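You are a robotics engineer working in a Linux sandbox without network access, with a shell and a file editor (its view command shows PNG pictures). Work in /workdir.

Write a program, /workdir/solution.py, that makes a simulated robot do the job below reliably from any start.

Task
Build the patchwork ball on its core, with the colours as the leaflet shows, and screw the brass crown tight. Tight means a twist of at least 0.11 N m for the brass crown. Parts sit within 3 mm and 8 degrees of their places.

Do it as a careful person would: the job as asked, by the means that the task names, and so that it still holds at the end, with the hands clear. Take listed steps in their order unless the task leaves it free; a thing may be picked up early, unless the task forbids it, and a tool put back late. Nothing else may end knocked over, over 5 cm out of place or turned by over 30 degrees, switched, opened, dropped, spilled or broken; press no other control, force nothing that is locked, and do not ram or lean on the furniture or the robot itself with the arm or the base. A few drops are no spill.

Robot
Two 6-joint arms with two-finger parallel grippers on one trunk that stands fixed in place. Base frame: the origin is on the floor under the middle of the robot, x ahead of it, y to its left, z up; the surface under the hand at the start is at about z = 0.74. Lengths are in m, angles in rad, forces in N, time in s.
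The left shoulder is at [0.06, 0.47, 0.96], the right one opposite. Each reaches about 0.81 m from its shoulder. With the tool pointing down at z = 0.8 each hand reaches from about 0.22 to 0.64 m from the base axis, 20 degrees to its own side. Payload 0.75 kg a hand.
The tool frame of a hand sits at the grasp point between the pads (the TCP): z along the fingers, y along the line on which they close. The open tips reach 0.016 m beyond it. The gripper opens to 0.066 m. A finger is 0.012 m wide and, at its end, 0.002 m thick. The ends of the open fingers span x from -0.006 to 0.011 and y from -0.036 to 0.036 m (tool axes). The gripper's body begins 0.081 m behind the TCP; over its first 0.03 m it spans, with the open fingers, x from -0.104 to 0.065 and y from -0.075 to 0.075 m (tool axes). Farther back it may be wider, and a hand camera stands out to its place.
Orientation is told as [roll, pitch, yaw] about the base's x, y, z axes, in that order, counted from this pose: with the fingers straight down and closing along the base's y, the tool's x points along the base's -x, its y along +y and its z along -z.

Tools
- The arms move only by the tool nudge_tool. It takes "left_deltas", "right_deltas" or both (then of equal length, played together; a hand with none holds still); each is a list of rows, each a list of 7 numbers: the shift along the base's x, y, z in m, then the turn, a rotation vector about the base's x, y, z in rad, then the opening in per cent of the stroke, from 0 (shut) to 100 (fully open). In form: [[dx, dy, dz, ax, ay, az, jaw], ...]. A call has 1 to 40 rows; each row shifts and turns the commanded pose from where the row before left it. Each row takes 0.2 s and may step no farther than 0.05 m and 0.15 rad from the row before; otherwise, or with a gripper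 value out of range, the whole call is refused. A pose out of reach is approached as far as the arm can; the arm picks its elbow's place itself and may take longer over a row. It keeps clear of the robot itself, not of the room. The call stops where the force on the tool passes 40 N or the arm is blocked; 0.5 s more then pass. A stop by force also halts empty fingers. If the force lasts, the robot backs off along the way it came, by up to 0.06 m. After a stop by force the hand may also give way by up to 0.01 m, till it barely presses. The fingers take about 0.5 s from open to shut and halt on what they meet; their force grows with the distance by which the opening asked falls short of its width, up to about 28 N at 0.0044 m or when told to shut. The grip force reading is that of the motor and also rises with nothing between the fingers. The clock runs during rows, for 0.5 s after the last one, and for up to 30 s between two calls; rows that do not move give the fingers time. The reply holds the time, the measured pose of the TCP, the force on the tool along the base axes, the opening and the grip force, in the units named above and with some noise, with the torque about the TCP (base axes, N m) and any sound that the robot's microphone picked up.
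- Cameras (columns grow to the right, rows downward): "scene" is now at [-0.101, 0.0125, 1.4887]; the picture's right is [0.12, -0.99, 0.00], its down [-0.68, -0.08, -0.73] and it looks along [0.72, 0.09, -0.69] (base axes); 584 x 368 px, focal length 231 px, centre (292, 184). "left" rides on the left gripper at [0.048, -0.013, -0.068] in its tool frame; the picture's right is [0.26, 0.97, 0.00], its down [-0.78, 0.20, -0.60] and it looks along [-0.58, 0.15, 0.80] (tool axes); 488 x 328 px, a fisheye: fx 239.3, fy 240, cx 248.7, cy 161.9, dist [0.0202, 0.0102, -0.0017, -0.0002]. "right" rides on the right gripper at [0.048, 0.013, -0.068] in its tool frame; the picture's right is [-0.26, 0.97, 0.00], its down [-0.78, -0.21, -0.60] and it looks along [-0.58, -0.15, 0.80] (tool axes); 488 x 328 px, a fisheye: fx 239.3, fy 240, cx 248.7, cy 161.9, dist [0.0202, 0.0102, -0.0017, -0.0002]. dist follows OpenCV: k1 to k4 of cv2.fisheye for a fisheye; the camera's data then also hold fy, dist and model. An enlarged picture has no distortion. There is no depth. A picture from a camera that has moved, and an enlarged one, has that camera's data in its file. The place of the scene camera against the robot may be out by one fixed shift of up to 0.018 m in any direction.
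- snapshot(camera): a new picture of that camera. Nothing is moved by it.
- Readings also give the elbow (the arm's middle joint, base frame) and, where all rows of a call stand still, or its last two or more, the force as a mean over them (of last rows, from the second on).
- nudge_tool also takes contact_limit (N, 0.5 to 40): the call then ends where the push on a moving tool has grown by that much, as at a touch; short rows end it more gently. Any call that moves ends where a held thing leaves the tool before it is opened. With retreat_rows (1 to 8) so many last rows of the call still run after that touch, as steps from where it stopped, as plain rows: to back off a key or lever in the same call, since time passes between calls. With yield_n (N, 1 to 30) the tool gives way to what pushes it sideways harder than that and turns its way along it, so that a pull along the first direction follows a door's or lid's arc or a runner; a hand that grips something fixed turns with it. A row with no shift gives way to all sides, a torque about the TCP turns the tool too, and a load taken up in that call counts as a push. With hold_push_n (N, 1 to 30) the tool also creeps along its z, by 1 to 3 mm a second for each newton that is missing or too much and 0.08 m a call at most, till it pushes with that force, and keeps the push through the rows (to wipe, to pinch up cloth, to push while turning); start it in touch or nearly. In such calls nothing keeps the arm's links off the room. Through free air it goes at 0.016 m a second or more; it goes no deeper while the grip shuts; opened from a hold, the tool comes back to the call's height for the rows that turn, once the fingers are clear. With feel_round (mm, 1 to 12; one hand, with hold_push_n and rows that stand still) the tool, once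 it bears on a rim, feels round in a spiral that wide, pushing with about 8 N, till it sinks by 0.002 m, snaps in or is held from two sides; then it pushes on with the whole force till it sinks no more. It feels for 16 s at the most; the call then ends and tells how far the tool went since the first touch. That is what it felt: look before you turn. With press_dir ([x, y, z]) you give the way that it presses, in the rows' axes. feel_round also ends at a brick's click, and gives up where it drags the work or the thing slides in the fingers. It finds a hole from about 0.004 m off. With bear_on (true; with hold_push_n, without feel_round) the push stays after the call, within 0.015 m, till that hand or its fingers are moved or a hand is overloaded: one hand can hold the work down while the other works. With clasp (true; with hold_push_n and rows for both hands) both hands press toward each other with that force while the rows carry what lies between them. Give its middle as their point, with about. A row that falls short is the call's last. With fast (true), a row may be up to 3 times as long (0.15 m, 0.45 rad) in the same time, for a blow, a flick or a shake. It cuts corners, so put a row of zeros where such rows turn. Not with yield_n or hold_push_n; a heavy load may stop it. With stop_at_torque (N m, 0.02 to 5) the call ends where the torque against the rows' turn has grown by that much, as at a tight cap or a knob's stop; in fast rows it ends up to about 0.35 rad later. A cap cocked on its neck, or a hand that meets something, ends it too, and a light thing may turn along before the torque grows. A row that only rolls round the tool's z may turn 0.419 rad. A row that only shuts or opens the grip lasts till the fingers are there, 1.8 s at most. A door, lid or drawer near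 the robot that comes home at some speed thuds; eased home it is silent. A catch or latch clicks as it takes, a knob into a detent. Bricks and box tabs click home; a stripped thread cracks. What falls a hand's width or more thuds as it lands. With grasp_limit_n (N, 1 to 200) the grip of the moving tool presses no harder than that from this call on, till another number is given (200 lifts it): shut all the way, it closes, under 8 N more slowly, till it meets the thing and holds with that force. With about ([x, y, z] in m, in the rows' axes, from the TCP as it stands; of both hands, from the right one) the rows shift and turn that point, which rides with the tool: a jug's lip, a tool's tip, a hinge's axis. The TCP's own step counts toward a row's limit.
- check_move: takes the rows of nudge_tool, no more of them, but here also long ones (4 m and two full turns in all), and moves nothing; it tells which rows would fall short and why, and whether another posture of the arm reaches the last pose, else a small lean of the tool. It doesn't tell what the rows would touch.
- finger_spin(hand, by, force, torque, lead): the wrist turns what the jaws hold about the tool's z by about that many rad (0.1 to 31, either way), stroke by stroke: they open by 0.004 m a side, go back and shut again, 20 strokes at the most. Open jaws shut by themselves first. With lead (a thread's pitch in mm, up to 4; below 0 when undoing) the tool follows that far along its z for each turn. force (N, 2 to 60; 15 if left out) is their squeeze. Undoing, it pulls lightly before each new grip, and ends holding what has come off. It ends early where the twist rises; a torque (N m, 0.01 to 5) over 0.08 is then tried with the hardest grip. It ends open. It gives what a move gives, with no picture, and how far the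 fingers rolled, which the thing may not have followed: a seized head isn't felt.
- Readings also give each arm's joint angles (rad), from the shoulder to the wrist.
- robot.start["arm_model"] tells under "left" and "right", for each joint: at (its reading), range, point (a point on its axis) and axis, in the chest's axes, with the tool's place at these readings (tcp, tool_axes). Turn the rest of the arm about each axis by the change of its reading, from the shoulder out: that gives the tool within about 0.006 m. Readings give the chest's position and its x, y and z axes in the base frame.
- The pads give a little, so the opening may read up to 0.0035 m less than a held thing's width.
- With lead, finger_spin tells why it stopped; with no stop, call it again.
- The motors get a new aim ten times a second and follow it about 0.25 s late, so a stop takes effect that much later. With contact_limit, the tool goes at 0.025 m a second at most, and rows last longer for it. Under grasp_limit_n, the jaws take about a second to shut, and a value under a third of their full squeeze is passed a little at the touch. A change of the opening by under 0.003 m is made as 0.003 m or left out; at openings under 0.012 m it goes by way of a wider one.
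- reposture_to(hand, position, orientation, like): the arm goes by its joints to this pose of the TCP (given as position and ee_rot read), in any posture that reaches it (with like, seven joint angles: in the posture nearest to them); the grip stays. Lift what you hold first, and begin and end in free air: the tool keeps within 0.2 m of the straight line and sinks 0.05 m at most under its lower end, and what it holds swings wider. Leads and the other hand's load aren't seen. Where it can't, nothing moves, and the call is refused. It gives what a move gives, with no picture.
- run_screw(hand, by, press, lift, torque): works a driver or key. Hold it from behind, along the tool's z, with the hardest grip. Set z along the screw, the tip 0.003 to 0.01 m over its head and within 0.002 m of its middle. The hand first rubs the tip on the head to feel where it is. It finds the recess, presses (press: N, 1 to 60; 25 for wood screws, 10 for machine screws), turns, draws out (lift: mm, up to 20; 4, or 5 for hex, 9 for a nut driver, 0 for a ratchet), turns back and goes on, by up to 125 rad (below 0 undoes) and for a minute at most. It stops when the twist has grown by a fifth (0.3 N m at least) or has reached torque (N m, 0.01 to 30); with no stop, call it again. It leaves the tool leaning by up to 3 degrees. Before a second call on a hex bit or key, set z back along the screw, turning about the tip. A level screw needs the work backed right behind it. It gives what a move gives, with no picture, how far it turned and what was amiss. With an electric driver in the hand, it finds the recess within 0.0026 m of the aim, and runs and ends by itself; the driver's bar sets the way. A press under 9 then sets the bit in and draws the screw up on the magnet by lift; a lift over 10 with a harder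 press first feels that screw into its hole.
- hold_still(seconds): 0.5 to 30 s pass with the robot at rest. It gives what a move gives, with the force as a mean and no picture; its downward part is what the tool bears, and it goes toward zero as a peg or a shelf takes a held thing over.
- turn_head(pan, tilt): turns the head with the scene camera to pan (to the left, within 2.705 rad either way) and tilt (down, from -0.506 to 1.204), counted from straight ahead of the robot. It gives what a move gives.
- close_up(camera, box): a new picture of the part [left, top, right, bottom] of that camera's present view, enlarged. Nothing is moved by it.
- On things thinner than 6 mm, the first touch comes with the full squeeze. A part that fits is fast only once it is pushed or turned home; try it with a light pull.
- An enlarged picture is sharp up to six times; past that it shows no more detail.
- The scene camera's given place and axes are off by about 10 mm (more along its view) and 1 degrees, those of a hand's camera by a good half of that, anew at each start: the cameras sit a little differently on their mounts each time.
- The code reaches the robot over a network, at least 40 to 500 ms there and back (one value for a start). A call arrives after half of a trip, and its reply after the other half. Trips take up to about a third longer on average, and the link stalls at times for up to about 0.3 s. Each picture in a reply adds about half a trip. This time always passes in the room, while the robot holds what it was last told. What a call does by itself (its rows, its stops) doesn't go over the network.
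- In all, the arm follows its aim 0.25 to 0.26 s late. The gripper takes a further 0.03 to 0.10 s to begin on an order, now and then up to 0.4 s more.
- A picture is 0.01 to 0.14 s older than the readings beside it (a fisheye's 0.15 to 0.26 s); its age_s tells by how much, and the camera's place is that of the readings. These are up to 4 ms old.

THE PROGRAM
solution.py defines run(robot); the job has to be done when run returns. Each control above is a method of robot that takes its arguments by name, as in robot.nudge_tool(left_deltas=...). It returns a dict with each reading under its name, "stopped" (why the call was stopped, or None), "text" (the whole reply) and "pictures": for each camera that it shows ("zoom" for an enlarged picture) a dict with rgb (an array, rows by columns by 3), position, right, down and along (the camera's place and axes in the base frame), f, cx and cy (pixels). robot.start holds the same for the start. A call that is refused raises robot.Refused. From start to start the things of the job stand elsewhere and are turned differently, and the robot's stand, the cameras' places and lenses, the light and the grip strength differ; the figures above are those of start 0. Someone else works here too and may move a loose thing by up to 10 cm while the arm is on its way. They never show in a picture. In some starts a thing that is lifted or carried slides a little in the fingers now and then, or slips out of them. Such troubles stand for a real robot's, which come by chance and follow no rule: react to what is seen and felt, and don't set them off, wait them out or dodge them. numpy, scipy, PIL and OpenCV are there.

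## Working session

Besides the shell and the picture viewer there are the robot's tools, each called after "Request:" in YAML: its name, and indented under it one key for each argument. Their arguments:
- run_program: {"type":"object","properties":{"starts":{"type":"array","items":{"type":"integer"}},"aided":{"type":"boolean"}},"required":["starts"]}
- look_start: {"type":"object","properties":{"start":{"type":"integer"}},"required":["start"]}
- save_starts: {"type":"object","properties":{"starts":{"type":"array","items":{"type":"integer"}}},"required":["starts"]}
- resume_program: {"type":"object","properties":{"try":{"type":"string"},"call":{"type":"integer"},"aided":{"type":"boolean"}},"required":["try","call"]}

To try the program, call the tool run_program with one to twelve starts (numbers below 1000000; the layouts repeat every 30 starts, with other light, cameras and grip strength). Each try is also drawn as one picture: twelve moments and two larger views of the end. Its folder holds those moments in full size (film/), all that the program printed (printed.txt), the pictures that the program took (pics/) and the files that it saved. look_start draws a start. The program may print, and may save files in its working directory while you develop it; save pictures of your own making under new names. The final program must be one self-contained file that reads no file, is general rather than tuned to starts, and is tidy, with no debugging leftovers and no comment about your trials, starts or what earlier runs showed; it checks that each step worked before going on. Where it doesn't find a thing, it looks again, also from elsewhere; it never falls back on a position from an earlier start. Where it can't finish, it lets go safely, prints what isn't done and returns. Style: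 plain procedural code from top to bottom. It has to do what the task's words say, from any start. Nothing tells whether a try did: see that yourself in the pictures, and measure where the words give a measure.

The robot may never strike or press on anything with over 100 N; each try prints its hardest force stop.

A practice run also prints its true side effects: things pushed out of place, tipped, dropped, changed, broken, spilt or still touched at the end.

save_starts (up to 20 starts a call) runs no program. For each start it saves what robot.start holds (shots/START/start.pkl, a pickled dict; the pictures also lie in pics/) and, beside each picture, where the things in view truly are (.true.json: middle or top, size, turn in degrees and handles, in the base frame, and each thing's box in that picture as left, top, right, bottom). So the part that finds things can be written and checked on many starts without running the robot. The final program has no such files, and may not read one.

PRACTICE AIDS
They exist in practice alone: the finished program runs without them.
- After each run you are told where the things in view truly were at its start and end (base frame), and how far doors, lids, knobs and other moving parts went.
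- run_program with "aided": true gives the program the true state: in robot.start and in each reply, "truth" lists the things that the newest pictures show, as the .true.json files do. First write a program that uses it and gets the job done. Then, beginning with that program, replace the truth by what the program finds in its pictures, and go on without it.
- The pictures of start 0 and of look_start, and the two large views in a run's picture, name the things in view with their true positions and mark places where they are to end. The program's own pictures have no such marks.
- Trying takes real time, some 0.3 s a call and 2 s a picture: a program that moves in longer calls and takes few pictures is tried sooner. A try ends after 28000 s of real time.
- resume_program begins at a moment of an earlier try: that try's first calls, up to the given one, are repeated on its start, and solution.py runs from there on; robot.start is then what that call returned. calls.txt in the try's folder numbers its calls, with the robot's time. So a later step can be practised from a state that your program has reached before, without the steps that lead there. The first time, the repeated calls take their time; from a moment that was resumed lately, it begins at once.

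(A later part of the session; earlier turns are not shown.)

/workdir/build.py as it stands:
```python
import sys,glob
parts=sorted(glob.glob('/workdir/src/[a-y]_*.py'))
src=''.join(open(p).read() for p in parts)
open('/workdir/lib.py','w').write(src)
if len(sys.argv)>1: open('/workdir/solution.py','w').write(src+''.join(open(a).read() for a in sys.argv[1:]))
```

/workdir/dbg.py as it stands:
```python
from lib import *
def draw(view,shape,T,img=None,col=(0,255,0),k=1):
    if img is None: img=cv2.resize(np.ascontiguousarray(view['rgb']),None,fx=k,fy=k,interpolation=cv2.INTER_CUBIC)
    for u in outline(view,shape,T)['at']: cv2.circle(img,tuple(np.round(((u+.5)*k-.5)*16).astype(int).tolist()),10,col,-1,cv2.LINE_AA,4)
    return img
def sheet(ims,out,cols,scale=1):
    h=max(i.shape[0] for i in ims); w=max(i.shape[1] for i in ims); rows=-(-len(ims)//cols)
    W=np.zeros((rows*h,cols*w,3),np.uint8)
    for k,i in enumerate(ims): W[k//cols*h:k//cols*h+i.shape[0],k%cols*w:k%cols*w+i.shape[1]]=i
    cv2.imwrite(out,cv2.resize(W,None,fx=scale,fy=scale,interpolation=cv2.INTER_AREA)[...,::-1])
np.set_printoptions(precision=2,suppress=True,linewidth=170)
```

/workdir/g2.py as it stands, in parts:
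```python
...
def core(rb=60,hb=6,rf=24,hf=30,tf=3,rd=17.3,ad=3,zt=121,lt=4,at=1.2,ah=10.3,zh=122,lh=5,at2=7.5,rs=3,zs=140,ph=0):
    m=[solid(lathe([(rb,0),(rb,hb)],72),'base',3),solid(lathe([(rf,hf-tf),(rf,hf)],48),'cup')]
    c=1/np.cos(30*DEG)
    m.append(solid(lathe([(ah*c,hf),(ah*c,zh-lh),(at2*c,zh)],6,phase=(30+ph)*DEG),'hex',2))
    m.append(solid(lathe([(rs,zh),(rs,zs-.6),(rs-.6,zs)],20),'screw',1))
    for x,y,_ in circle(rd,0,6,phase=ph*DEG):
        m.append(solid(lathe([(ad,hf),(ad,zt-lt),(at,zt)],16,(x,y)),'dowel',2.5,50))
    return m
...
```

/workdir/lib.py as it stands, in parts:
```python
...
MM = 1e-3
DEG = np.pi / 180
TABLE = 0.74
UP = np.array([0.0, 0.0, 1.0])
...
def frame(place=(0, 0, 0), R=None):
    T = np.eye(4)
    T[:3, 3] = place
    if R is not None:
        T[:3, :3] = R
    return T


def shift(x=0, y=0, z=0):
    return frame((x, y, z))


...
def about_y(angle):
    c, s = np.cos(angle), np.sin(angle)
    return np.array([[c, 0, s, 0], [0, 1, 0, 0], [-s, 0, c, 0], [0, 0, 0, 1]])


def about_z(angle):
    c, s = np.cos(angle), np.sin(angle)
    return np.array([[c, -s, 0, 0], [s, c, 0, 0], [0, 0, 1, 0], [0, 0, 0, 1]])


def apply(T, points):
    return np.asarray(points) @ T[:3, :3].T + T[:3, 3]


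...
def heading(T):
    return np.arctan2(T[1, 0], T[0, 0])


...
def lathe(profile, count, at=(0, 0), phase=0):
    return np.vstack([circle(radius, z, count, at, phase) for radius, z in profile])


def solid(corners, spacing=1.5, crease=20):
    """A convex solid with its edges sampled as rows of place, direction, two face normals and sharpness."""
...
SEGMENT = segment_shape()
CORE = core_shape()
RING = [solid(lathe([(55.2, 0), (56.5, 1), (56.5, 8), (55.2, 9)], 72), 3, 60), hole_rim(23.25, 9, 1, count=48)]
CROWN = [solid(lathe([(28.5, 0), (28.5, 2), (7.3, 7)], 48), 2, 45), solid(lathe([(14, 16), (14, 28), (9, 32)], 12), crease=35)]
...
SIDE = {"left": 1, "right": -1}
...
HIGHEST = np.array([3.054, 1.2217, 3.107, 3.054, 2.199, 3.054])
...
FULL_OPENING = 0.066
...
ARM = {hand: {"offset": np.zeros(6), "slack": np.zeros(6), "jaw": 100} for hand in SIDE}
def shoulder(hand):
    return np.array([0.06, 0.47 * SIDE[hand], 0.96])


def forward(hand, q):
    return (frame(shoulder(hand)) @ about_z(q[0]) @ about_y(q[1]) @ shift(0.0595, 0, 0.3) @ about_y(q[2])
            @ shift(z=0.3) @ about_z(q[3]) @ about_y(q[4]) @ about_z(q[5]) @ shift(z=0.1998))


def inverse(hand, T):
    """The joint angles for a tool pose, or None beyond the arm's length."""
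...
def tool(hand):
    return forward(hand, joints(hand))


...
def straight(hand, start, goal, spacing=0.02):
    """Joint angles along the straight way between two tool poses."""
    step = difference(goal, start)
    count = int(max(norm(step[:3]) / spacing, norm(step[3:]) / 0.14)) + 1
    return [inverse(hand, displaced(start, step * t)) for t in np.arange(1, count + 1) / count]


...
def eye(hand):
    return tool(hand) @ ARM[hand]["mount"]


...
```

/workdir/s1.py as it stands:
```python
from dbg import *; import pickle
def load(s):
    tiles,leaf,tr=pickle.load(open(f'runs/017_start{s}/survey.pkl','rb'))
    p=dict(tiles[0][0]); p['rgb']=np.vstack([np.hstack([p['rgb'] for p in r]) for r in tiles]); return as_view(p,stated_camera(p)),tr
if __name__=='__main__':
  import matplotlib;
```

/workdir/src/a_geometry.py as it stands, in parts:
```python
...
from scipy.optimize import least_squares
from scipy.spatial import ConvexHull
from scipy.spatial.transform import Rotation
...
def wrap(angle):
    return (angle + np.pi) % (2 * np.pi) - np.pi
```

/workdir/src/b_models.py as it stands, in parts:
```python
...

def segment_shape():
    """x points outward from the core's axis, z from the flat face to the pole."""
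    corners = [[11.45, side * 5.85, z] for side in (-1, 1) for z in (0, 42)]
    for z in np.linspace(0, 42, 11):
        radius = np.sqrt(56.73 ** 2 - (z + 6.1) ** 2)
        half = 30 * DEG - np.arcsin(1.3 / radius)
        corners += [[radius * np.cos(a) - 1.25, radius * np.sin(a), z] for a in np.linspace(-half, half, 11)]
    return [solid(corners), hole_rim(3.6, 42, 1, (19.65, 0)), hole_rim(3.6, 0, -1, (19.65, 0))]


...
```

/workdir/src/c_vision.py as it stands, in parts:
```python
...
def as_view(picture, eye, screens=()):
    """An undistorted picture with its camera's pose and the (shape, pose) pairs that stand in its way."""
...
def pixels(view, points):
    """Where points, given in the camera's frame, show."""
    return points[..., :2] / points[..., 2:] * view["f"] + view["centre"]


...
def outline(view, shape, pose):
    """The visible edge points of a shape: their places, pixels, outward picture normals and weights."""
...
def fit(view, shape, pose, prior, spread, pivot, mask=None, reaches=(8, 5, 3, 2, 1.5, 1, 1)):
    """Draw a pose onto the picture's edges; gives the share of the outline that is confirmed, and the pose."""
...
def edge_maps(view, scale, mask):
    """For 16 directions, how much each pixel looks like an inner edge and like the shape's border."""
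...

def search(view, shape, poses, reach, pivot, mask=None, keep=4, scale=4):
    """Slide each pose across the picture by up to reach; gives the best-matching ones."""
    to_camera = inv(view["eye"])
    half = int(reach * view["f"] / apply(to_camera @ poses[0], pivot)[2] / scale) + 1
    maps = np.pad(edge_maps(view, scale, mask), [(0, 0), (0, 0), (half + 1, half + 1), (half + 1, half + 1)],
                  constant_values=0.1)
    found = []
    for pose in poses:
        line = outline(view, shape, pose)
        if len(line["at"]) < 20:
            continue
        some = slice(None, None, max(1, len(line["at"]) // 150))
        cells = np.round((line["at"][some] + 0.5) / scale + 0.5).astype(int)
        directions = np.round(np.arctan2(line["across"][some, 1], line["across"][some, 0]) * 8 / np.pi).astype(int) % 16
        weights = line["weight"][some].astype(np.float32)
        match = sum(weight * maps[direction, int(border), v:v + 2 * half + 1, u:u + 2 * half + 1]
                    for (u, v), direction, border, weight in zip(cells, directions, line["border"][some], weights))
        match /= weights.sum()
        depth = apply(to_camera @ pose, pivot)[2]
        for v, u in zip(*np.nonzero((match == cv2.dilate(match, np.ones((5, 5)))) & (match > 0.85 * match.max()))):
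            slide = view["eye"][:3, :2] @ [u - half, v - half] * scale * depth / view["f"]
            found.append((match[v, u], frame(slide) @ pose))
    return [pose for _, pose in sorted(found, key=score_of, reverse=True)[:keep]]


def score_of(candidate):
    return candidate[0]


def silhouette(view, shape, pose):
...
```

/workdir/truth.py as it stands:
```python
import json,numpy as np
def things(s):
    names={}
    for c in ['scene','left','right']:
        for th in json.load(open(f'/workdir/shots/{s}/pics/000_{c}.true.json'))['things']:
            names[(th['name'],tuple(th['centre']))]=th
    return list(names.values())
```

View /workdir/pics/a.png

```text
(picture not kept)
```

```bash
cd /workdir; python3 - <<'E'
from lib import *
P=SEGMENT[0]
g=np.mgrid[11:56:.5,-27:27:.5,0:42:.5].reshape(3,-1).T*1e-3+.25e-3
ins=np.concatenate([((c@P['planes'][:,:3].T+P['planes'][:,3]).max(1)<0) for c in np.array_split(g,40)])&(np.hypot(g[:,0]-.01965,g[:,1])>.0036)
c=g[ins].mean(0)*1e3; print(c,ins.sum()*.125/1e3,'cm3',len(P['planes'])); d=c-[-1.25,0,-6.1]; print(d/norm(d))
for z in (0,4,7.5,10,15,20,25):
    r=np.sqrt(56.73**2-(z+6.1)**2); h=30*DEG-np.arcsin(1.3/r); print(z,r*np.cos(h)-1.25,r*np.sin(h))
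from truth import things
for s in (0,1,7):
    T=things(s); b=[t for t in T if 'board' in t['name']][0]; print(b); B=frame(b['centre'])@about_z(b['yaw']*DEG)
    for t in T:
        if t['tilt']>90: print(np.round(apply(inv(B),t['centre'])*1e3),t['yaw']-b['yaw'],end='; ')
    print()
E
```

```text
[3.33938714e+01 3.03263404e-17 1.70462122e+01] 41.98975 cm3 225
[8.31492702e-01 7.27866999e-19 5.55535675e-01]
0 48.231799833714916 27.067219754089454
4 47.73161154979213 26.778435913721133
7.5 47.083667801460074 26.404345416201892
10 46.49612165560982 26.065125490733916
15 44.99105915637407 25.196177251652948
20 43.006704473050924 24.050509541068635
25 40.473649399584644 22.58804951253073
{'name': 'segment peg board', 'centre': [0.485, 0.251, 0.757], 'size': [0.23, 0.17, 0.034], 'yaw': -95.0, 'tilt': 0, 'foot_top_z': [0.74, 0.774], 'box': [394, 54, 493, 130]}
[ -1. -58.  16.] 270.0; [80. 31. 16.] 270.0; [-80. -58.  16.] 270.0; [-80.  31.  16.] 270.0; [-1. 31. 16.] 270.0; [ 79. -59.  16.] 270.0; 
{'name': 'segment peg board', 'centre': [0.488, 0.275, 0.757], 'size': [0.23, 0.17, 0.034], 'yaw': -64.0, 'tilt': 0, 'foot_top_z': [0.74, 0.774], 'box': [384, 37, 477, 122]}
[  0. -59.  16.] -90.0; [80. 31. 16.] -90.0; [-80. -59.  16.] -90.0; [-79.  31.  16.] -90.0; [-0. 31. 16.] -90.0; [ 81. -58.  16.] -90.0; 
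{'name': 'segment peg board', 'centre': [0.449, 0.228, 0.757], 'size': [0.23, 0.17, 0.034], 'yaw': -106.0, 'tilt': 0, 'foot_top_z': [0.74, 0.774], 'box': [404, -54, 528, 111]}
[  0. -59.  16.] 270.0; [81. 30. 16.] 270.0; [-80. -59.  16.] 270.0; [-80.  31.  16.] 270.0; [ 0. 31. 16.] 270.0; [ 79. -59.  16.] 270.0; 
```

```bash
cd /workdir; python3 - <<'E'
s=open('src/c_vision.py').read()
old=s[s.index('def search('):s.index('def score_of')]
new='''def on_level(view, pixel, height):
    """The point at the given height that shows at a pixel."""
    place = view["eye"][:3, 3]
    ray = view["eye"][:3, :3] @ np.r_[(pixel - view["centre"]) / view["f"], 1]
    return place + ray * (height - place[2]) / ray[2]


def search(view, shape, poses, reach, pivot, mask=None, keep=4, scale=4):
    """Slide each pose across the picture by up to reach, at its own height; gives the best-matching ones."""
    to_camera = inv(view["eye"])
    half = int(reach * view["f"] / abs(apply(to_camera @ poses[0], pivot)[2]) / scale) + 1
    maps = np.pad(edge_maps(view, scale, mask), [(0, 0), (0, 0), (half + 1, half + 1), (half + 1, half + 1)],
                  constant_values=0.1)
    found = []
    for pose in poses:
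        line = outline(view, shape, pose)
        if len(line["at"]) < 20:
            continue
        some = slice(None, None, max(1, len(line["at"]) // 150))
        cells = np.round((line["at"][some] + 0.5) / scale + 0.5).astype(int)
        directions = np.round(np.arctan2(line["across"][some, 1], line["across"][some, 0]) * 8 / np.pi).astype(int) % 16
        weights = line["weight"][some].astype(np.float32)
        match = sum(weight * maps[direction, int(border), v:v + 2 * half + 1, u:u + 2 * half + 1]
                    for (u, v), direction, border, weight in zip(cells, directions, line["border"][some], weights))
        match /= weights.sum()
        centre = apply(pose, pivot)
        pixel = pixels(view, apply(to_camera, centre))
        for v, u in zip(*np.nonzero((match == cv2.dilate(match, np.ones((5, 5)))) & (match > 0.85 * match.max()))):
            slide = on_level(view, pixel + scale * np.array([u - half, v - half]), centre[2]) - centre
            found.append((match[v, u], frame(slide) @ pose))
    return [pose for _, pose in sorted(found, key=score_of, reverse=True)[:keep]]


'''
s=s.replace(old,new); open('src/c_vision.py','w').write(s)
E
cat > src/f_kinds.py <<'E'


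# ---------------------------------------------------------------- the kinds of things

def corners_of(shape):
    return np.vstack([part["corners"] for part in shape if part["planes"] is not None])


def lying(shape, middle, down, height=0):
    """The pose of a shape on the table, its middle over the origin and one of its own directions pointing down."""
    R = Rotation.align_vectors([-UP], [down])[0].as_matrix()
    T = frame(-R @ middle, R)
    return shift(z=TABLE + height - apply(T, corners_of(shape))[:, 2].min()) @ T


def pinches(a, b, depth, cost):
    """Grips from all sides that close on the points a and b (mm) with the tips reaching so much beyond them."""
    grips = []
    for first, second in ((a, b), (b, a)):
        y = np.subtract(second, first) / norm(np.subtract(second, first))
        x = np.cross(y, UP) / norm(np.cross(y, UP))
        chord = frame(np.add(a, b) / 2 * MM, np.c_[x, y, np.cross(x, y)])
        grips += [{"pose": chord @ about_y(spin) @ shift(-0.0025, 0, (depth - 16) * MM), "cost": cost,
                   "width": norm(np.subtract(a, b)) * MM} for spin in np.arange(0, 360, 5) * DEG]
    return grips


def segment_grips():
    """Across the two outer corners, which leaves the hole free; else from a corner or the rim to the inner face."""
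    grips = []
    for x, y, z in ((47.7, 26.8, 4), (47.1, 26.4, 7.5), (46.3, 26, 11), (45, 25.2, 15), (43, 24, 20)):
        grips += pinches((x, -y, z), (x, y, z), 4.5, z / 30)
        for side in (-1, 1):
            grips += pinches((11.5, -5.8 * side, z), (x, y * side, z), 4.5, 2 + z / 30)
            grips += pinches((11.5, 0, z), (x + 3.5, (y - 8) * side, z), 4.5, 2.2 + z / 30)
        grips += pinches((11.5, 0, z), (x + 7, 0, z), 4.5, 2 + z / 30)
    return grips


SEGMENT_MIDDLE = np.array([33.4, 0, 17]) * MM
FLAT, DOME = (lying(SEGMENT, SEGMENT_MIDDLE, down) for down in (-UP, (0.831, 0, 0.556)))
ON_SIDES = [lying(SEGMENT, SEGMENT_MIDDLE, (-0.5, 0.866 * side, 0)) for side in (-1, 1)]
PEGGED = lying(SEGMENT, SEGMENT_MIDDLE, UP, 0.012)
ON_TABLE, ON_REST = shift(z=TABLE), shift(z=TABLE + 0.024)

# period: the turn after which a kind looks the same; bulk: the room that it takes up
KINDS = {
    "segment": {"shape": SEGMENT, "middle": SEGMENT_MIDDLE, "radius": 0.034, "period": 360, "bulk": SEGMENT[:1],
                "grips": segment_grips()},
    "ring": {"shape": RING, "middle": 0.0045 * UP, "radius": 0.057, "period": 10,
             "bulk": [solid(lathe([(57, 0), (57, 9)], 24))], "grips": pinches((23.25, 0, 6.5), (56.5, 0, 6.5), 4, 0)},
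    "crown": {"shape": CROWN, "middle": 0.014 * UP, "radius": 0.031, "period": 30, "bulk": CROWN,
              "grips": pinches((0, -13.5, 22), (0, 13.5, 22), 8, 0)},
    "core": {"shape": CORE, "middle": 0.05 * UP, "radius": 0.075, "period": 60,
             "bulk": [solid(lathe([(61, 0), (61, 6.7), (29, 35.5)], 24)), solid(lathe([(23.3, 35), (23.3, 128)], 12)),
                      solid(lathe([(3, 128), (3, 139.5)], 8))],
             "grips": pinches((-22.75, 0, 60), (22.75, 0, 60), 16, 0)}}
KIND_OF = {"core": "core", "ring": "ring", "crown": "crown", "red": "segment", "blue": "segment", "cream": "segment"}
E
cat > src/g_finding.py <<'E'


# ---------------------------------------------------------------- finding things

THINGS = []  # each with its name, kind and pose
SCENE = {"correction": np.zeros(6), "marks": []}
CELL = 0.004
MAP_CORNER, MAP_SIZE = np.array([0.16, -0.76]), (380, 180)


def middle(thing):
    return apply(thing["pose"], thing["kind"]["middle"])


def ramp(values, low, high):
    return np.clip((values - low) / (high - low), 0, 1).astype(np.float32)


def from_above(view, image, height):
    """A picture redrawn as a map of the level at that height; rows run along x, columns along y."""
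    rows, columns = np.mgrid[:MAP_SIZE[1], :MAP_SIZE[0]]
    level = np.dstack([MAP_CORNER[0] + CELL * rows, MAP_CORNER[1] + CELL * columns, np.full(rows.shape, height)])
    seen = apply(inv(view["eye"]), level)
    at = np.where(seen[..., 2:] > 0.01, pixels(view, seen), -9).astype(np.float32)
    return cv2.remap(cv2.GaussianBlur(image, (0, 0), 1.5), at, None, cv2.INTER_LINEAR)


def colours(view):
    """How much each pixel looks like the bare table and like each thing, judged against the table's wood."""
    red, green, blue = cv2.split(cv2.GaussianBlur(np.log(view["rgb"].astype(np.float32) + 6), (0, 0), 1))
    warm, yellow = red - green, green - blue
    woody = (abs(warm - 0.26) < 0.14) & (abs(yellow - 0.38) < 0.2)
    warm, yellow, light = (channel - np.median(channel[woody]) for channel in (warm, yellow, green))
    greenish = 0.5 * yellow - warm
    return {"wood": ramp(abs(greenish), 0.1, 0.06) * ramp(abs(yellow), 0.3, 0.22),
            "red": ramp(warm, 0.2, 0.5) * ramp(greenish, -0.15, -0.3),
            "blue": ramp(yellow, -0.45, -0.65),
            "cream": ramp(greenish, 0.04, 0.09) * ramp(yellow, 0.3, 0.15) * ramp(yellow, -0.42, -0.32)
            * ramp(light, -0.6, -0.3),
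            "ring": ramp(greenish, 0.06, 0.12) * ramp(yellow, 0.08, 0.18) * ramp(yellow, 0.7, 0.5),
            "crown": ramp(greenish, 0.05, 0.15) * ramp(yellow, 0.3, 0.5),
            "core": ramp(light, -0.25, -0.5) * ramp(yellow, -0.05, -0.15) * ramp(yellow, -0.65, -0.5)
            * ramp(warm, 0.1, 0)}


def cut_out(view, mask, centre, radius, size=192):
    """The part of a view and of its mask around a point, brought to a fixed size."""
    seen = apply(inv(view["eye"]), centre)
    zoom = size / 2 / (view["f"] * radius / seen[2])
    offset = size / 2 - zoom * pixels(view, seen)
    rgb, mask = (cv2.warpAffine(image, np.c_[zoom * np.eye(2), offset], (size, size), borderMode=cv2.BORDER_REPLICATE)
                 for image in (view["rgb"], mask))
    cx, cy = zoom * view["centre"] + offset + 0.5
    return as_view({"rgb": rgb, "f": zoom * view["f"], "cx": cx, "cy": cy}, view["eye"]), mask


def best_fit(view, kind, poses, reach, spread, mask, keep=4):
    """The best of the poses, each slid by up to reach and then fitted, as (score, pose)."""
    starts = search(view, kind["shape"], poses, reach, kind["middle"], mask, keep)
    fits = [fit(view, kind["shape"], start, start, spread, kind["middle"], mask) for start in starts]
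    return max(fits, key=score_of, default=(0.0, poses[0]))


def all_turns(kind, place, rests):
    return [shift(*place[:2]) @ about_z(angle * DEG) @ rest for rest in rests for angle in range(0, kind["period"], 10)]


def candidates(view, tints, name, rests, count, open_ground):
    """Try a thing's shape on the blobs of its colour; gives (score, name, pose) for each of them."""
    kind = KINDS[KIND_OF[name]]
    height = TABLE + 0.01 if name == "core" else apply(rests[0], kind["middle"])[2]
    chart, size = from_above(view, tints[name], height), kind["radius"] / CELL
    blobs = (cv2.GaussianBlur(chart, (0, 0), 0.5 * size) - cv2.GaussianBlur(chart, (0, 0), 1.3 * size)) * open_ground
    peaks = np.argwhere((blobs == cv2.dilate(blobs, np.ones((11, 11)))) & (blobs > 0.04))
    found = []
    for cell in peaks[np.argsort(-blobs[tuple(peaks.T)])][:count]:
        poses = all_turns(kind, MAP_CORNER + CELL * cell, rests)
        part, mask = cut_out(view, tints[name], apply(poses[0], kind["middle"]), kind["radius"] + 0.035)
        score, pose = best_fit(part, kind, poses, 0.025, [0.02, 0.02, 0.01, 0.02, 0.02, 0.3],
                               None if name == "core" else mask)
        covered = mask[silhouette(part, kind["shape"], pose) > 0].sum() / (silhouette(part, kind["shape"], pose).sum() + 1)
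        found.append((score * min(1, covered / 0.25), name, pose))
    return found


def table_top(view, tints):
    """The map cells that lie on the table."""
    wood = cv2.morphologyEx((from_above(view, tints["wood"], TABLE) > 0.5).astype(np.uint8), cv2.MORPH_OPEN, np.ones((7, 7)))
    outlines, _ = cv2.findContours(wood, cv2.RETR_EXTERNAL, cv2.CHAIN_APPROX_SIMPLE)
    return cv2.fillConvexPoly(np.zeros_like(wood), cv2.convexHull(max(outlines, key=cv2.contourArea)), 1)
E
python3 build.py; cat > s5.py <<'E'
from s1 import *; import time,sys
ims=[]
for s in (9,15,25,29,7,19):
    v,tr=load(s); t0=time.time(); c=colours(v); top=table_top(v,c); im=v['rgb'].copy()
    for name,rests,n in (('core',[ON_TABLE],3),('ring',[ON_REST],3),('crown',[ON_TABLE],3),('red',[FLAT,PEGGED],6),('blue',[FLAT,PEGGED],6),('cream',[FLAT,PEGGED],8)):
        out=[]
        for sc,_,T in candidates(v,c,name,rests,n,top):
            k=KINDS[KIND_OF[name]]; m=apply(T,k['middle']); t=min((t for t in tr if name in t['name'] and 'rest' not in t['name']),key=lambda t:norm(np.array(t['centre'][:2])-m[:2]))
            d=(m[:2]-t['centre'][:2])*1e3; ok=norm(d)<50
            out.append('%.2f'%sc+(('(%d,%d,%d%s)'%(*d,(heading(T)/DEG-t['yaw']+k['period']/2)%k['period']-k['period']/2,'' if (T[2,2]<0)==(t['tilt']>90) else ' FLIP')) if ok else 'x'))
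            draw(v,k['shape'],T,im,(0,255,0) if ok else (255,0,255))
        print(s,name,*out)
    print(time.time()-t0); ims.append(np.vstack([im[:600],cv2.resize(np.dstack([top*80+from_above(v,c['cream'],.76)*170,top*80+from_above(v,c['ring'],.76)*170,top*80+from_above(v,c['core'],.76)*170])[::-1,::-1].astype(np.uint8),(1752,600))]))
sheet(ims,'pics/a.png',3,.37)
E
python3 s5.py
```

```text
9 core 0.73(21,-1,1) 0.13x 0.17x
9 ring 0.75(18,-4,0) 0.31x 0.07x
9 crown 0.60(15,-2,-5) 0.38x 0.16x
9 red 0.67(16,0,-2) 0.65(15,-5,0) 0.67(14,-1,-1) 0.63(23,-5,0) 0.31x 0.26x
9 blue 0.63(22,0,-1) 0.63(21,1,-1) 0.61(19,-5,0) 0.60(19,-3,-1) 0.08x 0.14x
9 cream 0.61(10,-3,-1) 0.57(14,-3,-1) 0.61(3,-6,0) 0.54(14,-4,0) 0.12x 0.15x 0.23x 0.14x
3.342939615249634
15 core 0.73(-5,-3,0) 0.16x 0.26x
15 ring 0.73(-1,-8,0) 0.09x 0.08x
15 crown 0.61(0,7,9) 0.25x 0.08x
15 red 0.64(3,9,-2) 0.65(-4,-5,1) 0.64(0,5,-1) 0.64(-4,-11,0) 0.28x 0.24x
15 blue 0.63(1,4,0) 0.63(0,2,0) 0.66(-4,-6,-1) 0.64(3,-1,-1) 0.16x 0.12x
15 cream 0.51(-3,4,-1) 0.21x 0.25x 0.56(-3,-10,0) 0.20x 0.49(-5,-7,0) 0.16x 0.48(14,8,0)
3.3729496002197266
25 core 0.75(3,-1,0) 0.50x 0.35x
25 ring 0.73(4,-1,-1) 0.24x 0.09x
25 crown 0.65(9,-3,8) 0.38x 0.21x
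25 red 0.70(0,1,-1) 0.70(1,0,0) 0.63(6,-1,-2) 0.68(4,-5,0) 0.23x 0.28x
25 blue 0.68(7,0,-1) 0.67(5,0,0) 0.69(6,-8,-1) 0.65(10,-7,-1) 0.21x 0.14x
25 cream 0.66(-8,-1,0) 0.65(-5,-1,0) 0.66(0,0,0) 0.67(-2,2,1) 0.27x 0.27x 0.32x 0.34x
3.419588088989258
29 core 0.72(-1,6,0) 0.20x 0.28x
29 ring 0.73(0,3,0) 0.10x 0.03x
29 crown 0.64(4,5,2) 0.04x 0.04x
29 red 0.68(2,13,0) 0.67(1,12,0) 0.64(2,4,0) 0.61(4,0,-1) 0.13x
29 blue 0.61(12,3,0) 0.68(4,11,0) 0.67(3,12,0) 0.64(12,-2,0)
29 cream 0.58(0,3,0) 0.66(-6,6,0) 0.67(-4,2,0) 0.64(-5,6,0) 0.24x 0.27x 0.21x 0.19x
2.9840753078460693
7 core 0.73(-4,-6,0) 0.12x 0.35x
7 ring 0.71(-4,-8,1) 0.12x 0.09x
7 crown 0.60(-3,-4,-8) 0.11x 0.04x
7 red 0.62(1,-14,1) 0.60(-8,-5,1) 0.62(-5,-4,1) 0.60(-1,-7,0) 0.19x 0.22x
7 blue 0.62(-1,-2,-1) 0.61(0,-2,-1) 0.61(4,-14,-1) 0.63(1,-10,-3) 0.16x 0.11x
7 cream 0.59(-8,-6,0) 0.63(-14,-9,-1) 0.62(-11,-5,0) 0.65(-11,-6,-1) 0.19x 0.30x 0.30x 0.16x
3.424506664276123
19 core 0.74(19,-6,0) 0.13x 0.15x
19 ring 0.75(19,-8,3) 0.18x 0.08x
19 crown 0.64(26,0,-6) 0.32x 0.13x
19 red 0.69(21,0,-1) 0.68(19,-2,-1) 0.65(23,-12,0) 0.66(21,-6,0) 0.31x 0.27x
19 blue 0.64(28,-6,0) 0.67(22,-1,-1) 0.65(23,-3,-1) 0.57(26,-9,0) 0.16x 0.12x
19 cream 0.65(12,-7,0) 0.65(13,-6,0) 0.66(13,-5,-2) 0.61(12,-6,0) 0.17x 0.18x 0.19x 0.22x
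3.3860323429107666
```

View /workdir/pics/a.png

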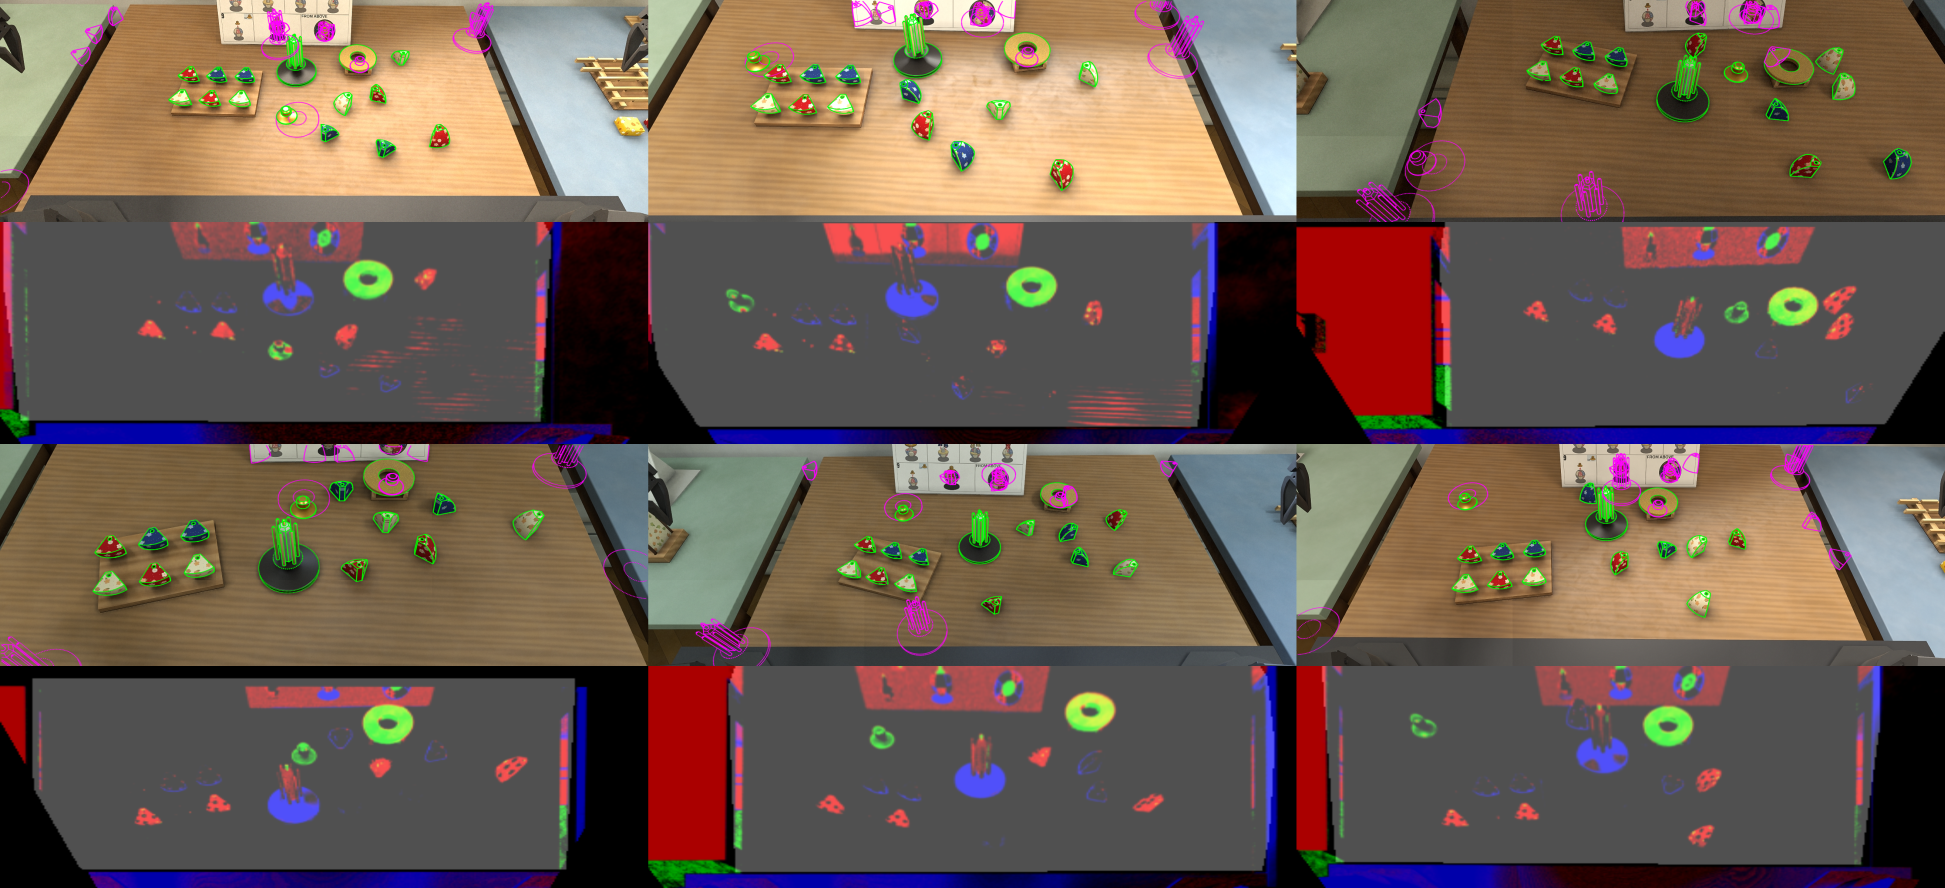

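```bash
cd /workdir; python3 - <<'E'
s=open('src/b_models.py').read()
s=s.replace('''def segment_shape():''','''def block(x, y, z):
    return solid([(a, b, c) for a in x for b in y for c in z], 1000)


def moved(shape, T):
    """The same shape, told in another frame."""
    parts = []
    for part in shape:
        edges = part["edges"].copy()
        edges[:, :3] = apply(T, edges[:, :3])
        edges[:, 3:12] = (edges[:, 3:12].reshape(-1, 3) @ T[:3, :3].T).reshape(-1, 9)
        parts.append(dict(part, edges=edges))
        if part["planes"] is not None:
            parts[-1].update(planes=part["planes"] @ inv(T), corners=apply(T, part["corners"]), middle=apply(T, part["middle"]))
    return parts


def segment_shape():''')
open('src/b_models.py','w').write(s)

s=open('src/f_kinds.py').read()
old=s[s.index('# period:'):]
new='''# period: the turn after which a kind looks the same; bulk: the room that it takes up; rests: how it can lie
KINDS = {
    "segment": {"shape": SEGMENT, "middle": SEGMENT_MIDDLE, "radius": 0.034, "period": 360, "bulk": SEGMENT[:1],
                "rests": [FLAT, PEGGED, DOME, *ON_SIDES], "grips": segment_grips()},
    "ring": {"shape": RING, "middle": 0.0045 * UP, "radius": 0.057, "period": 10,
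             "bulk": [solid(lathe([(57, 0), (57, 9)], 24))], "rests": [ON_REST, ON_TABLE],
             "grips": all_round(pinches((23.25, 0, 6.5), (56.5, 0, 6.5), 4, 0), 15)},
    "crown": {"shape": CROWN, "middle": 0.014 * UP, "radius": 0.031, "period": 30, "bulk": CROWN, "rests": [ON_TABLE],
              "grips": all_round(pinches((-13.5, 0, 22), (13.5, 0, 22), 8, 0, 0), 30, 15)},
    "core": {"shape": CORE, "middle": 0.05 * UP, "radius": 0.075, "period": 60,
             "bulk": [solid(lathe([(61, 0), (61, 6.7), (29, 35.5)], 24)), *CORE[2:]], "rests": [ON_TABLE],
             "grips": all_round(pinches((-22.75, 0, 60), (22.75, 0, 60), 16, 0), 60)}}
KIND_OF = {"core": "core", "ring": "ring", "crown": "crown", "red": "segment", "blue": "segment", "cream": "segment"}
'''
s=s.replace(old,new)
s=s.replace("def pinches(a, b, depth, cost):","def pinches(a, b, depth, cost, pad=2.5):").replace("shift(-0.0025, 0, (depth - 16) * MM)","shift(-pad * MM, 0, (depth - 16) * MM)")
s=s.replace('''def segment_grips():''','''def all_round(grips, step, first=0):
    return [dict(grip, pose=about_z(angle * DEG) @ grip["pose"]) for angle in range(first, 360, step) for grip in grips]


def segment_grips():''')
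open('src/f_kinds.py','w').write(s)
E
cat > src/h_planning.py <<'E'


# ---------------------------------------------------------------- keeping clear, and choosing grips

FIXTURES = []  # solids that stay where they are
STANDOFF = 0.06
SPARE_OPENING = 0.016
RELEASE_OPENING = 0.008


def hand_points(width):
    """Points on the fingers, the gripper's body, its camera and the wrist, in the tool frame."""
    points = []
    for z in (16, 12, 7, 0, -10, -20, -32, -45, -57, -69):
        t = min(1.1, (16 - z) / 61)
        points += [(x, side * (width / MM / 2 + y), z) for side in (-1, 1) for y in (6.5 * t, 2.05 + 28 * t)
                   for x in np.linspace(-2.4 - 22.6 * t, 7.4 + 12.1 * t, 3)]
    points += [(x, y, -81) for x in np.linspace(-104, 65, 9) for y in np.linspace(-75, 75, 8)]
    points += [(x, y, -111) for x in (-104, 65) for y in np.linspace(-75, 75, 8)]
    points += [(x, y, -68) for x in (36, 60) for y in (-25, 0, 25)]
    return np.vstack([points, lathe([(60, -111), (55, -140), (50, -170), (50, -200)], 12)]) * MM


def obstacles(*ignored):
    """The solids to keep clear of, with some more room around things that only the scene camera has seen."""
    solids = list(FIXTURES)
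    for thing in THINGS:
        if thing["pose"] is not None and not any(thing is other for other in ignored):
            solids += [dict(part, planes=part["planes"] - [0, 0, 0, 0.004 * ("ray" in thing)])
                       for part in moved(thing["kind"]["bulk"], thing["pose"])]
    return solids


def clearance(T, points, solids):
    """The least room left around points of the tool frame; the farther from the tips, the more they need."""
    need = np.clip(0.001 + 0.04 * (0.016 - points[:, 2]), 0.001, 0.005)
    points = apply(T, points)
    room = (points[:, 2] - TABLE - need).min()
    for part in solids:
        if norm(part["middle"] - T[:3, 3]) < part["radius"] + 0.23:
            near = ((points - part["middle"]) ** 2).sum(1) < (part["radius"] + 0.03) ** 2
            if near.any():
                gaps = (points[near] @ part["planes"][:, :3].T + part["planes"][:, 3]).max(1)
                room = min(room, (gaps - need[near]).min())
    return room


def strain(hand, T):
    """A cost that grows near the ends of the arm's range, and is infinite beyond them."""
    q = inverse(hand, T)
    if q is None:
        return np.inf
    motors = q - ARM[hand]["offset"]
    spare = min(HIGHEST[1] - motors[1], (motors[2] - 0.33) / 3, (motors[4] - 0.2) / 2, (2.3 - abs(motors[3])) / 3,
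                (HIGHEST[5] - 0.05 - abs(motors[5])) / 2, 1.9 - motors[4], 2.7 - motors[2])
    return np.inf if spare < 0.01 else 5 * max(0, 0.12 - spare)


def lean(T):
    return np.arccos(np.clip(-T[2, 2], -1, 1))


def reach_cost(hand, T, width, solids):
    """What it costs to come in along the fingers to a grip at T and to lift from there."""
    cost = 0
    way = [T, shift(z=0.04) @ T, T @ shift(z=-STANDOFF), T @ shift(z=-0.03), T @ shift(z=-0.015)]
    for pose in way[:3]:
        cost = max(cost, strain(hand, pose))
        if cost == np.inf:
            return cost
    points, room = hand_points(min(FULL_OPENING, width + SPARE_OPENING)), 1
    for pose in way:
        room = min(room, clearance(pose, points, solids))
        if room < 0:
            return np.inf
    return cost + 100 * max(0, 0.002 - room)


def ways_to_pick(thing, hands):
    """The (cost, hand, grip) by which a thing can be taken, the best first."""
    solids, ways = obstacles(thing), []
    for hand in hands:
        for grip in thing["kind"]["grips"]:
            T = thing["pose"] @ grip["pose"]
            if lean(T) < 62 * DEG and strain(hand, T) < np.inf:
                ways.append((grip["cost"] + lean(T) + strain(hand, T), hand, grip))
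    for cost, hand, grip in sorted(ways, key=score_of):
        cost += reach_cost(hand, thing["pose"] @ grip["pose"], grip["width"], solids)
        if cost < np.inf:
            yield cost, hand, grip


def way_to_seat(hand, grip, seats, solids):
    """The best (cost, seat, drop) for a thing in that grip: it is let go as low as the fingers fit."""
    best, points = (np.inf, None, None), hand_points(grip["width"] + RELEASE_OPENING)
    for seat in seats:
        T = core()["pose"] @ seat["pose"] @ grip["pose"]
        if lean(T) > seat["lean"]:
            continue
        cost = max(strain(hand, shift(z=height) @ T) for height in (0, seat["entry"] + 0.02)) + 0.5 * lean(T)
        if cost < best[0]:
            drop = seat["entry"]
            for height in np.arange(0, seat["entry"], 0.002)[::-1]:
                if height <= seat["drop"] + 0.002 and clearance(shift(z=height) @ T, points, solids) < 0:
                    break
                drop = height
            if drop <= seat["drop"]:
                best = min(best, (cost + 40 * drop, seat, drop), key=score_of)
    return best


def plan_fitting(things, seats):
    """The best (thing, hand, grip) that leads straight from the table to a seat, or None."""
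    best, solids = (np.inf, None), obstacles()
    for thing in things:
        for cost, hand, grip in ways_to_pick(thing, SIDE):
            if cost > best[0] or grip["cost"] > 1:
                break
            best = min(best, (cost + way_to_seat(hand, grip, seats, solids)[0], (thing, hand, grip)), key=score_of)
    return best[1]


def map_points():
    return MAP_CORNER + CELL * np.dstack(np.mgrid[:MAP_SIZE[1], :MAP_SIZE[0]])


def distance_map(solids):
    """For each map cell, how far it is from the footprints of the solids."""
    free = np.ones(MAP_SIZE[::-1], np.uint8)
    for part in solids:
        cells = ((part["corners"][:, :2] - MAP_CORNER) / CELL).round().astype(np.int32)[:, ::-1]
        cv2.fillConvexPoly(free, cv2.convexHull(cells.copy()), 0)
    return cv2.distanceTransform(free, cv2.DIST_L2, 5) * CELL


def free_spots(hand, thing):
    """Places on the table, handy for that arm, that leave room around a thing and for the core's way."""
    points = map_points()
    room = np.minimum(distance_map(obstacles(thing)), cv2.distanceTransform(SCENE["table"], cv2.DIST_L2, 5) * CELL - 0.02)
    for place in [core()["pose"][:2, 3], *SCENE["core's way"][::3]]:
        room = np.minimum(room, norm(points - place, axis=2) - 0.1)
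    room -= thing["kind"]["radius"]
    merit = np.minimum(room, 0.06) - 0.3 * abs(norm(points - shoulder(hand)[:2], axis=2) - 0.4)
    merit[(room < 0.01) | (points[..., 0] < 0.24 + thing["kind"]["radius"])] = -np.inf
    spots = []
    while len(spots) < 4 and merit.max() > -np.inf:
        spots.append(points[np.unravel_index(merit.argmax(), merit.shape)])
        merit[norm(points - spots[-1], axis=2) < 0.06] = -np.inf
    return spots


def way_to_table(hand, grip, spots, stances, solids):
    """The best (cost, pose) in which to set down a thing in that grip."""
    ways = []
    for order, stance in enumerate(stances):
        if lean(stance @ grip["pose"]) < 62 * DEG:
            poses = [(rank, shift(*spot, 0.001) @ about_z(angle) @ stance)
                     for rank, spot in enumerate(spots) for angle in np.arange(12) * 30 * DEG]
            ways += [(0.5 * order + 0.2 * rank + lean(pose @ grip["pose"]) + strain(hand, pose @ grip["pose"])
                      + 0.1 * abs(wrap(heading(pose) - np.pi)), pose) for rank, pose in poses]
    for cost, pose in sorted(ways, key=score_of):
        if cost < np.inf and reach_cost(hand, pose @ grip["pose"], grip["width"] - 0.006, solids) < np.inf:
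            return cost, pose
    return np.inf, None


def plan_moving(things, stances):
    """The best (thing, hand, grip) by which one of the things can be set down at a handy spot, or None."""
    best = np.inf, None
    for thing in things:
        spots, solids = {hand: free_spots(hand, thing) for hand in SIDE}, obstacles(thing)
        for count, (cost, hand, grip) in enumerate(ways_to_pick(thing, SIDE)):
            if cost > best[0] or (count > 10 and best[1]):
                break
            best = min(best, (cost + way_to_table(hand, grip, spots[hand], stances, solids)[0], (thing, hand, grip)),
                       key=score_of)
    return best[1]


def plan_core_way():
    """The cheapest way, as map points, on which to slide the core to where both hands reach all round it."""
    points = map_points()[::2, ::2]
    far = [norm(points - shoulder(hand)[:2], axis=2) for hand in SIDE]
    fixed, loose = distance_map(FIXTURES)[::2, ::2], distance_map(obstacles(core())[len(FIXTURES):])[::2, ::2]
    toll = 1 + 30 * ramp(fixed, 0.075, 0.06) + 3 * ramp(fixed, 0.11, 0.07) + 4 * ramp(loose, 0.09, 0.07)
    toll += 30 * ramp(np.minimum(*far), 0.67, 0.72) + 1000 * (fixed < 0.06)
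    graph = grid_to_graph(toll)
    start = norm(points - core()["pose"][:2, 3], axis=2).argmin()
    costs, previous = dijkstra(graph, indices=start, return_predecessors=True)
    unfit = 60 * np.maximum(0, np.maximum(*far) - 0.525) + 60 * np.maximum(0, 0.26 - points[..., 0])
    unfit += 0.6 * ramp(loose, 0.11, 0.07) + 1.5 * ramp(fixed, 0.11, 0.06)
    cells = [(2 * CELL * costs + unfit.ravel()).argmin()]
    while cells[-1] != start:
        cells.append(previous[cells[-1]])
    return points.reshape(-1, 2)[cells[::-1]]


def grid_to_graph(toll):
    index = np.arange(toll.size).reshape(toll.shape)
    inner, links = index[2:-2, 2:-2].ravel(), []
    for step in [(a, b) for a in range(-2, 3) for b in range(-2, 3) if np.gcd(a, b) == 1]:
        neighbours = inner + step[0] * toll.shape[1] + step[1]
        links.append([toll.ravel()[neighbours] * norm(step), inner, neighbours])
    weights, sources, targets = np.hstack(links)
    return csr_matrix((weights, (sources.astype(int), targets.astype(int))), shape=(toll.size, toll.size))


def plan_slide(way):
    """The (hand, grip, end) for the longest straight pull along the way, or None."""
    start, solids = core()["pose"], obstacles(core())
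    room = distance_map(solids)
    least = min(0.068, room[tuple(((start[:2, 3] - MAP_CORNER) / CELL).round().astype(int))] - CELL)
    ways = list(ways_to_pick(core(), SIDE))
    for end in way[norm(way - start[:2, 3], axis=1) < 0.16][:0:-1]:
        stops = start[:2, 3] + np.linspace(0, 1, 9)[:, None] * (end - start[:2, 3])
        if room[tuple(((stops - MAP_CORNER) / CELL).round().astype(int).T)].min() < least:
            continue
        for _, hand, grip in ways:
            poses = [shift(*stop - start[:2, 3]) @ start @ grip["pose"] for stop in stops[::-2]]
            if lean(poses[0]) > 24 * DEG and all(reach_cost(hand, T, grip["width"], solids) < np.inf for T in poses):
                return hand, grip, end
    return None


def raised(hand, T, height):
    """The pose lifted to at least that height, and drawn toward the shoulder as far as the arm needs."""
    inward = (shoulder(hand) - T[:3, 3]) * [1, 1, 0]
    for pull in np.arange(0, 0.4, 0.02):
        pose = frame(pull * inward + UP * max(0, height - T[2, 3])) @ T
        q = inverse(hand, pose)
        if q is not None and (q[2] > 0.45 or height <= T[2, 3]):
            return pose
    return T


def route(hand, goal):
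    """Joint angles that lead up, across and down to a pose, no higher than is needed to pass over everything."""
    load = ARM[hand].get("load")
    points, solids, start = hand_points(FULL_OPENING), obstacles(), tool(hand)
    if load:
        points = np.vstack([points, apply(inv(load["grip"]["pose"]), corners_of(load["kind"]["bulk"]))])
    for height in TABLE + np.arange(0.04, 0.31, 0.03):
        first, last = raised(hand, start, height), raised(hand, goal, height)
        a, b = inverse(hand, first), inverse(hand, last)
        across = np.linspace(a, b, int(abs(b - a).max() / 0.1 + abs(b - a)[:3].max() / 0.04) + 2)
        need = np.clip(0.5 * norm(first[:2, 3] - last[:2, 3]) + 0.03 * abs(b - a).max(), 0.004, 0.018)
        if all(clearance(forward(hand, q), points, solids) > need for q in across):
            break
    up = straight(hand, start, first) + [a] if height > start[2, 3] else []
    down = [b] + straight(hand, last, goal) if height > goal[2, 3] else []
    return [q for q in up + [b] + down if q is not None]
E
python3 - <<'E'
s=open('/workdir/src/a_geometry.py').read()
s=s.replace("from scipy.spatial import ConvexHull","from scipy.sparse import csr_matrix\nfrom scipy.sparse.csgraph import dijkstra\nfrom scipy.spatial import ConvexHull")
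open('/workdir/src/a_geometry.py','w').write(s)
E
```

```text
(no output)
```

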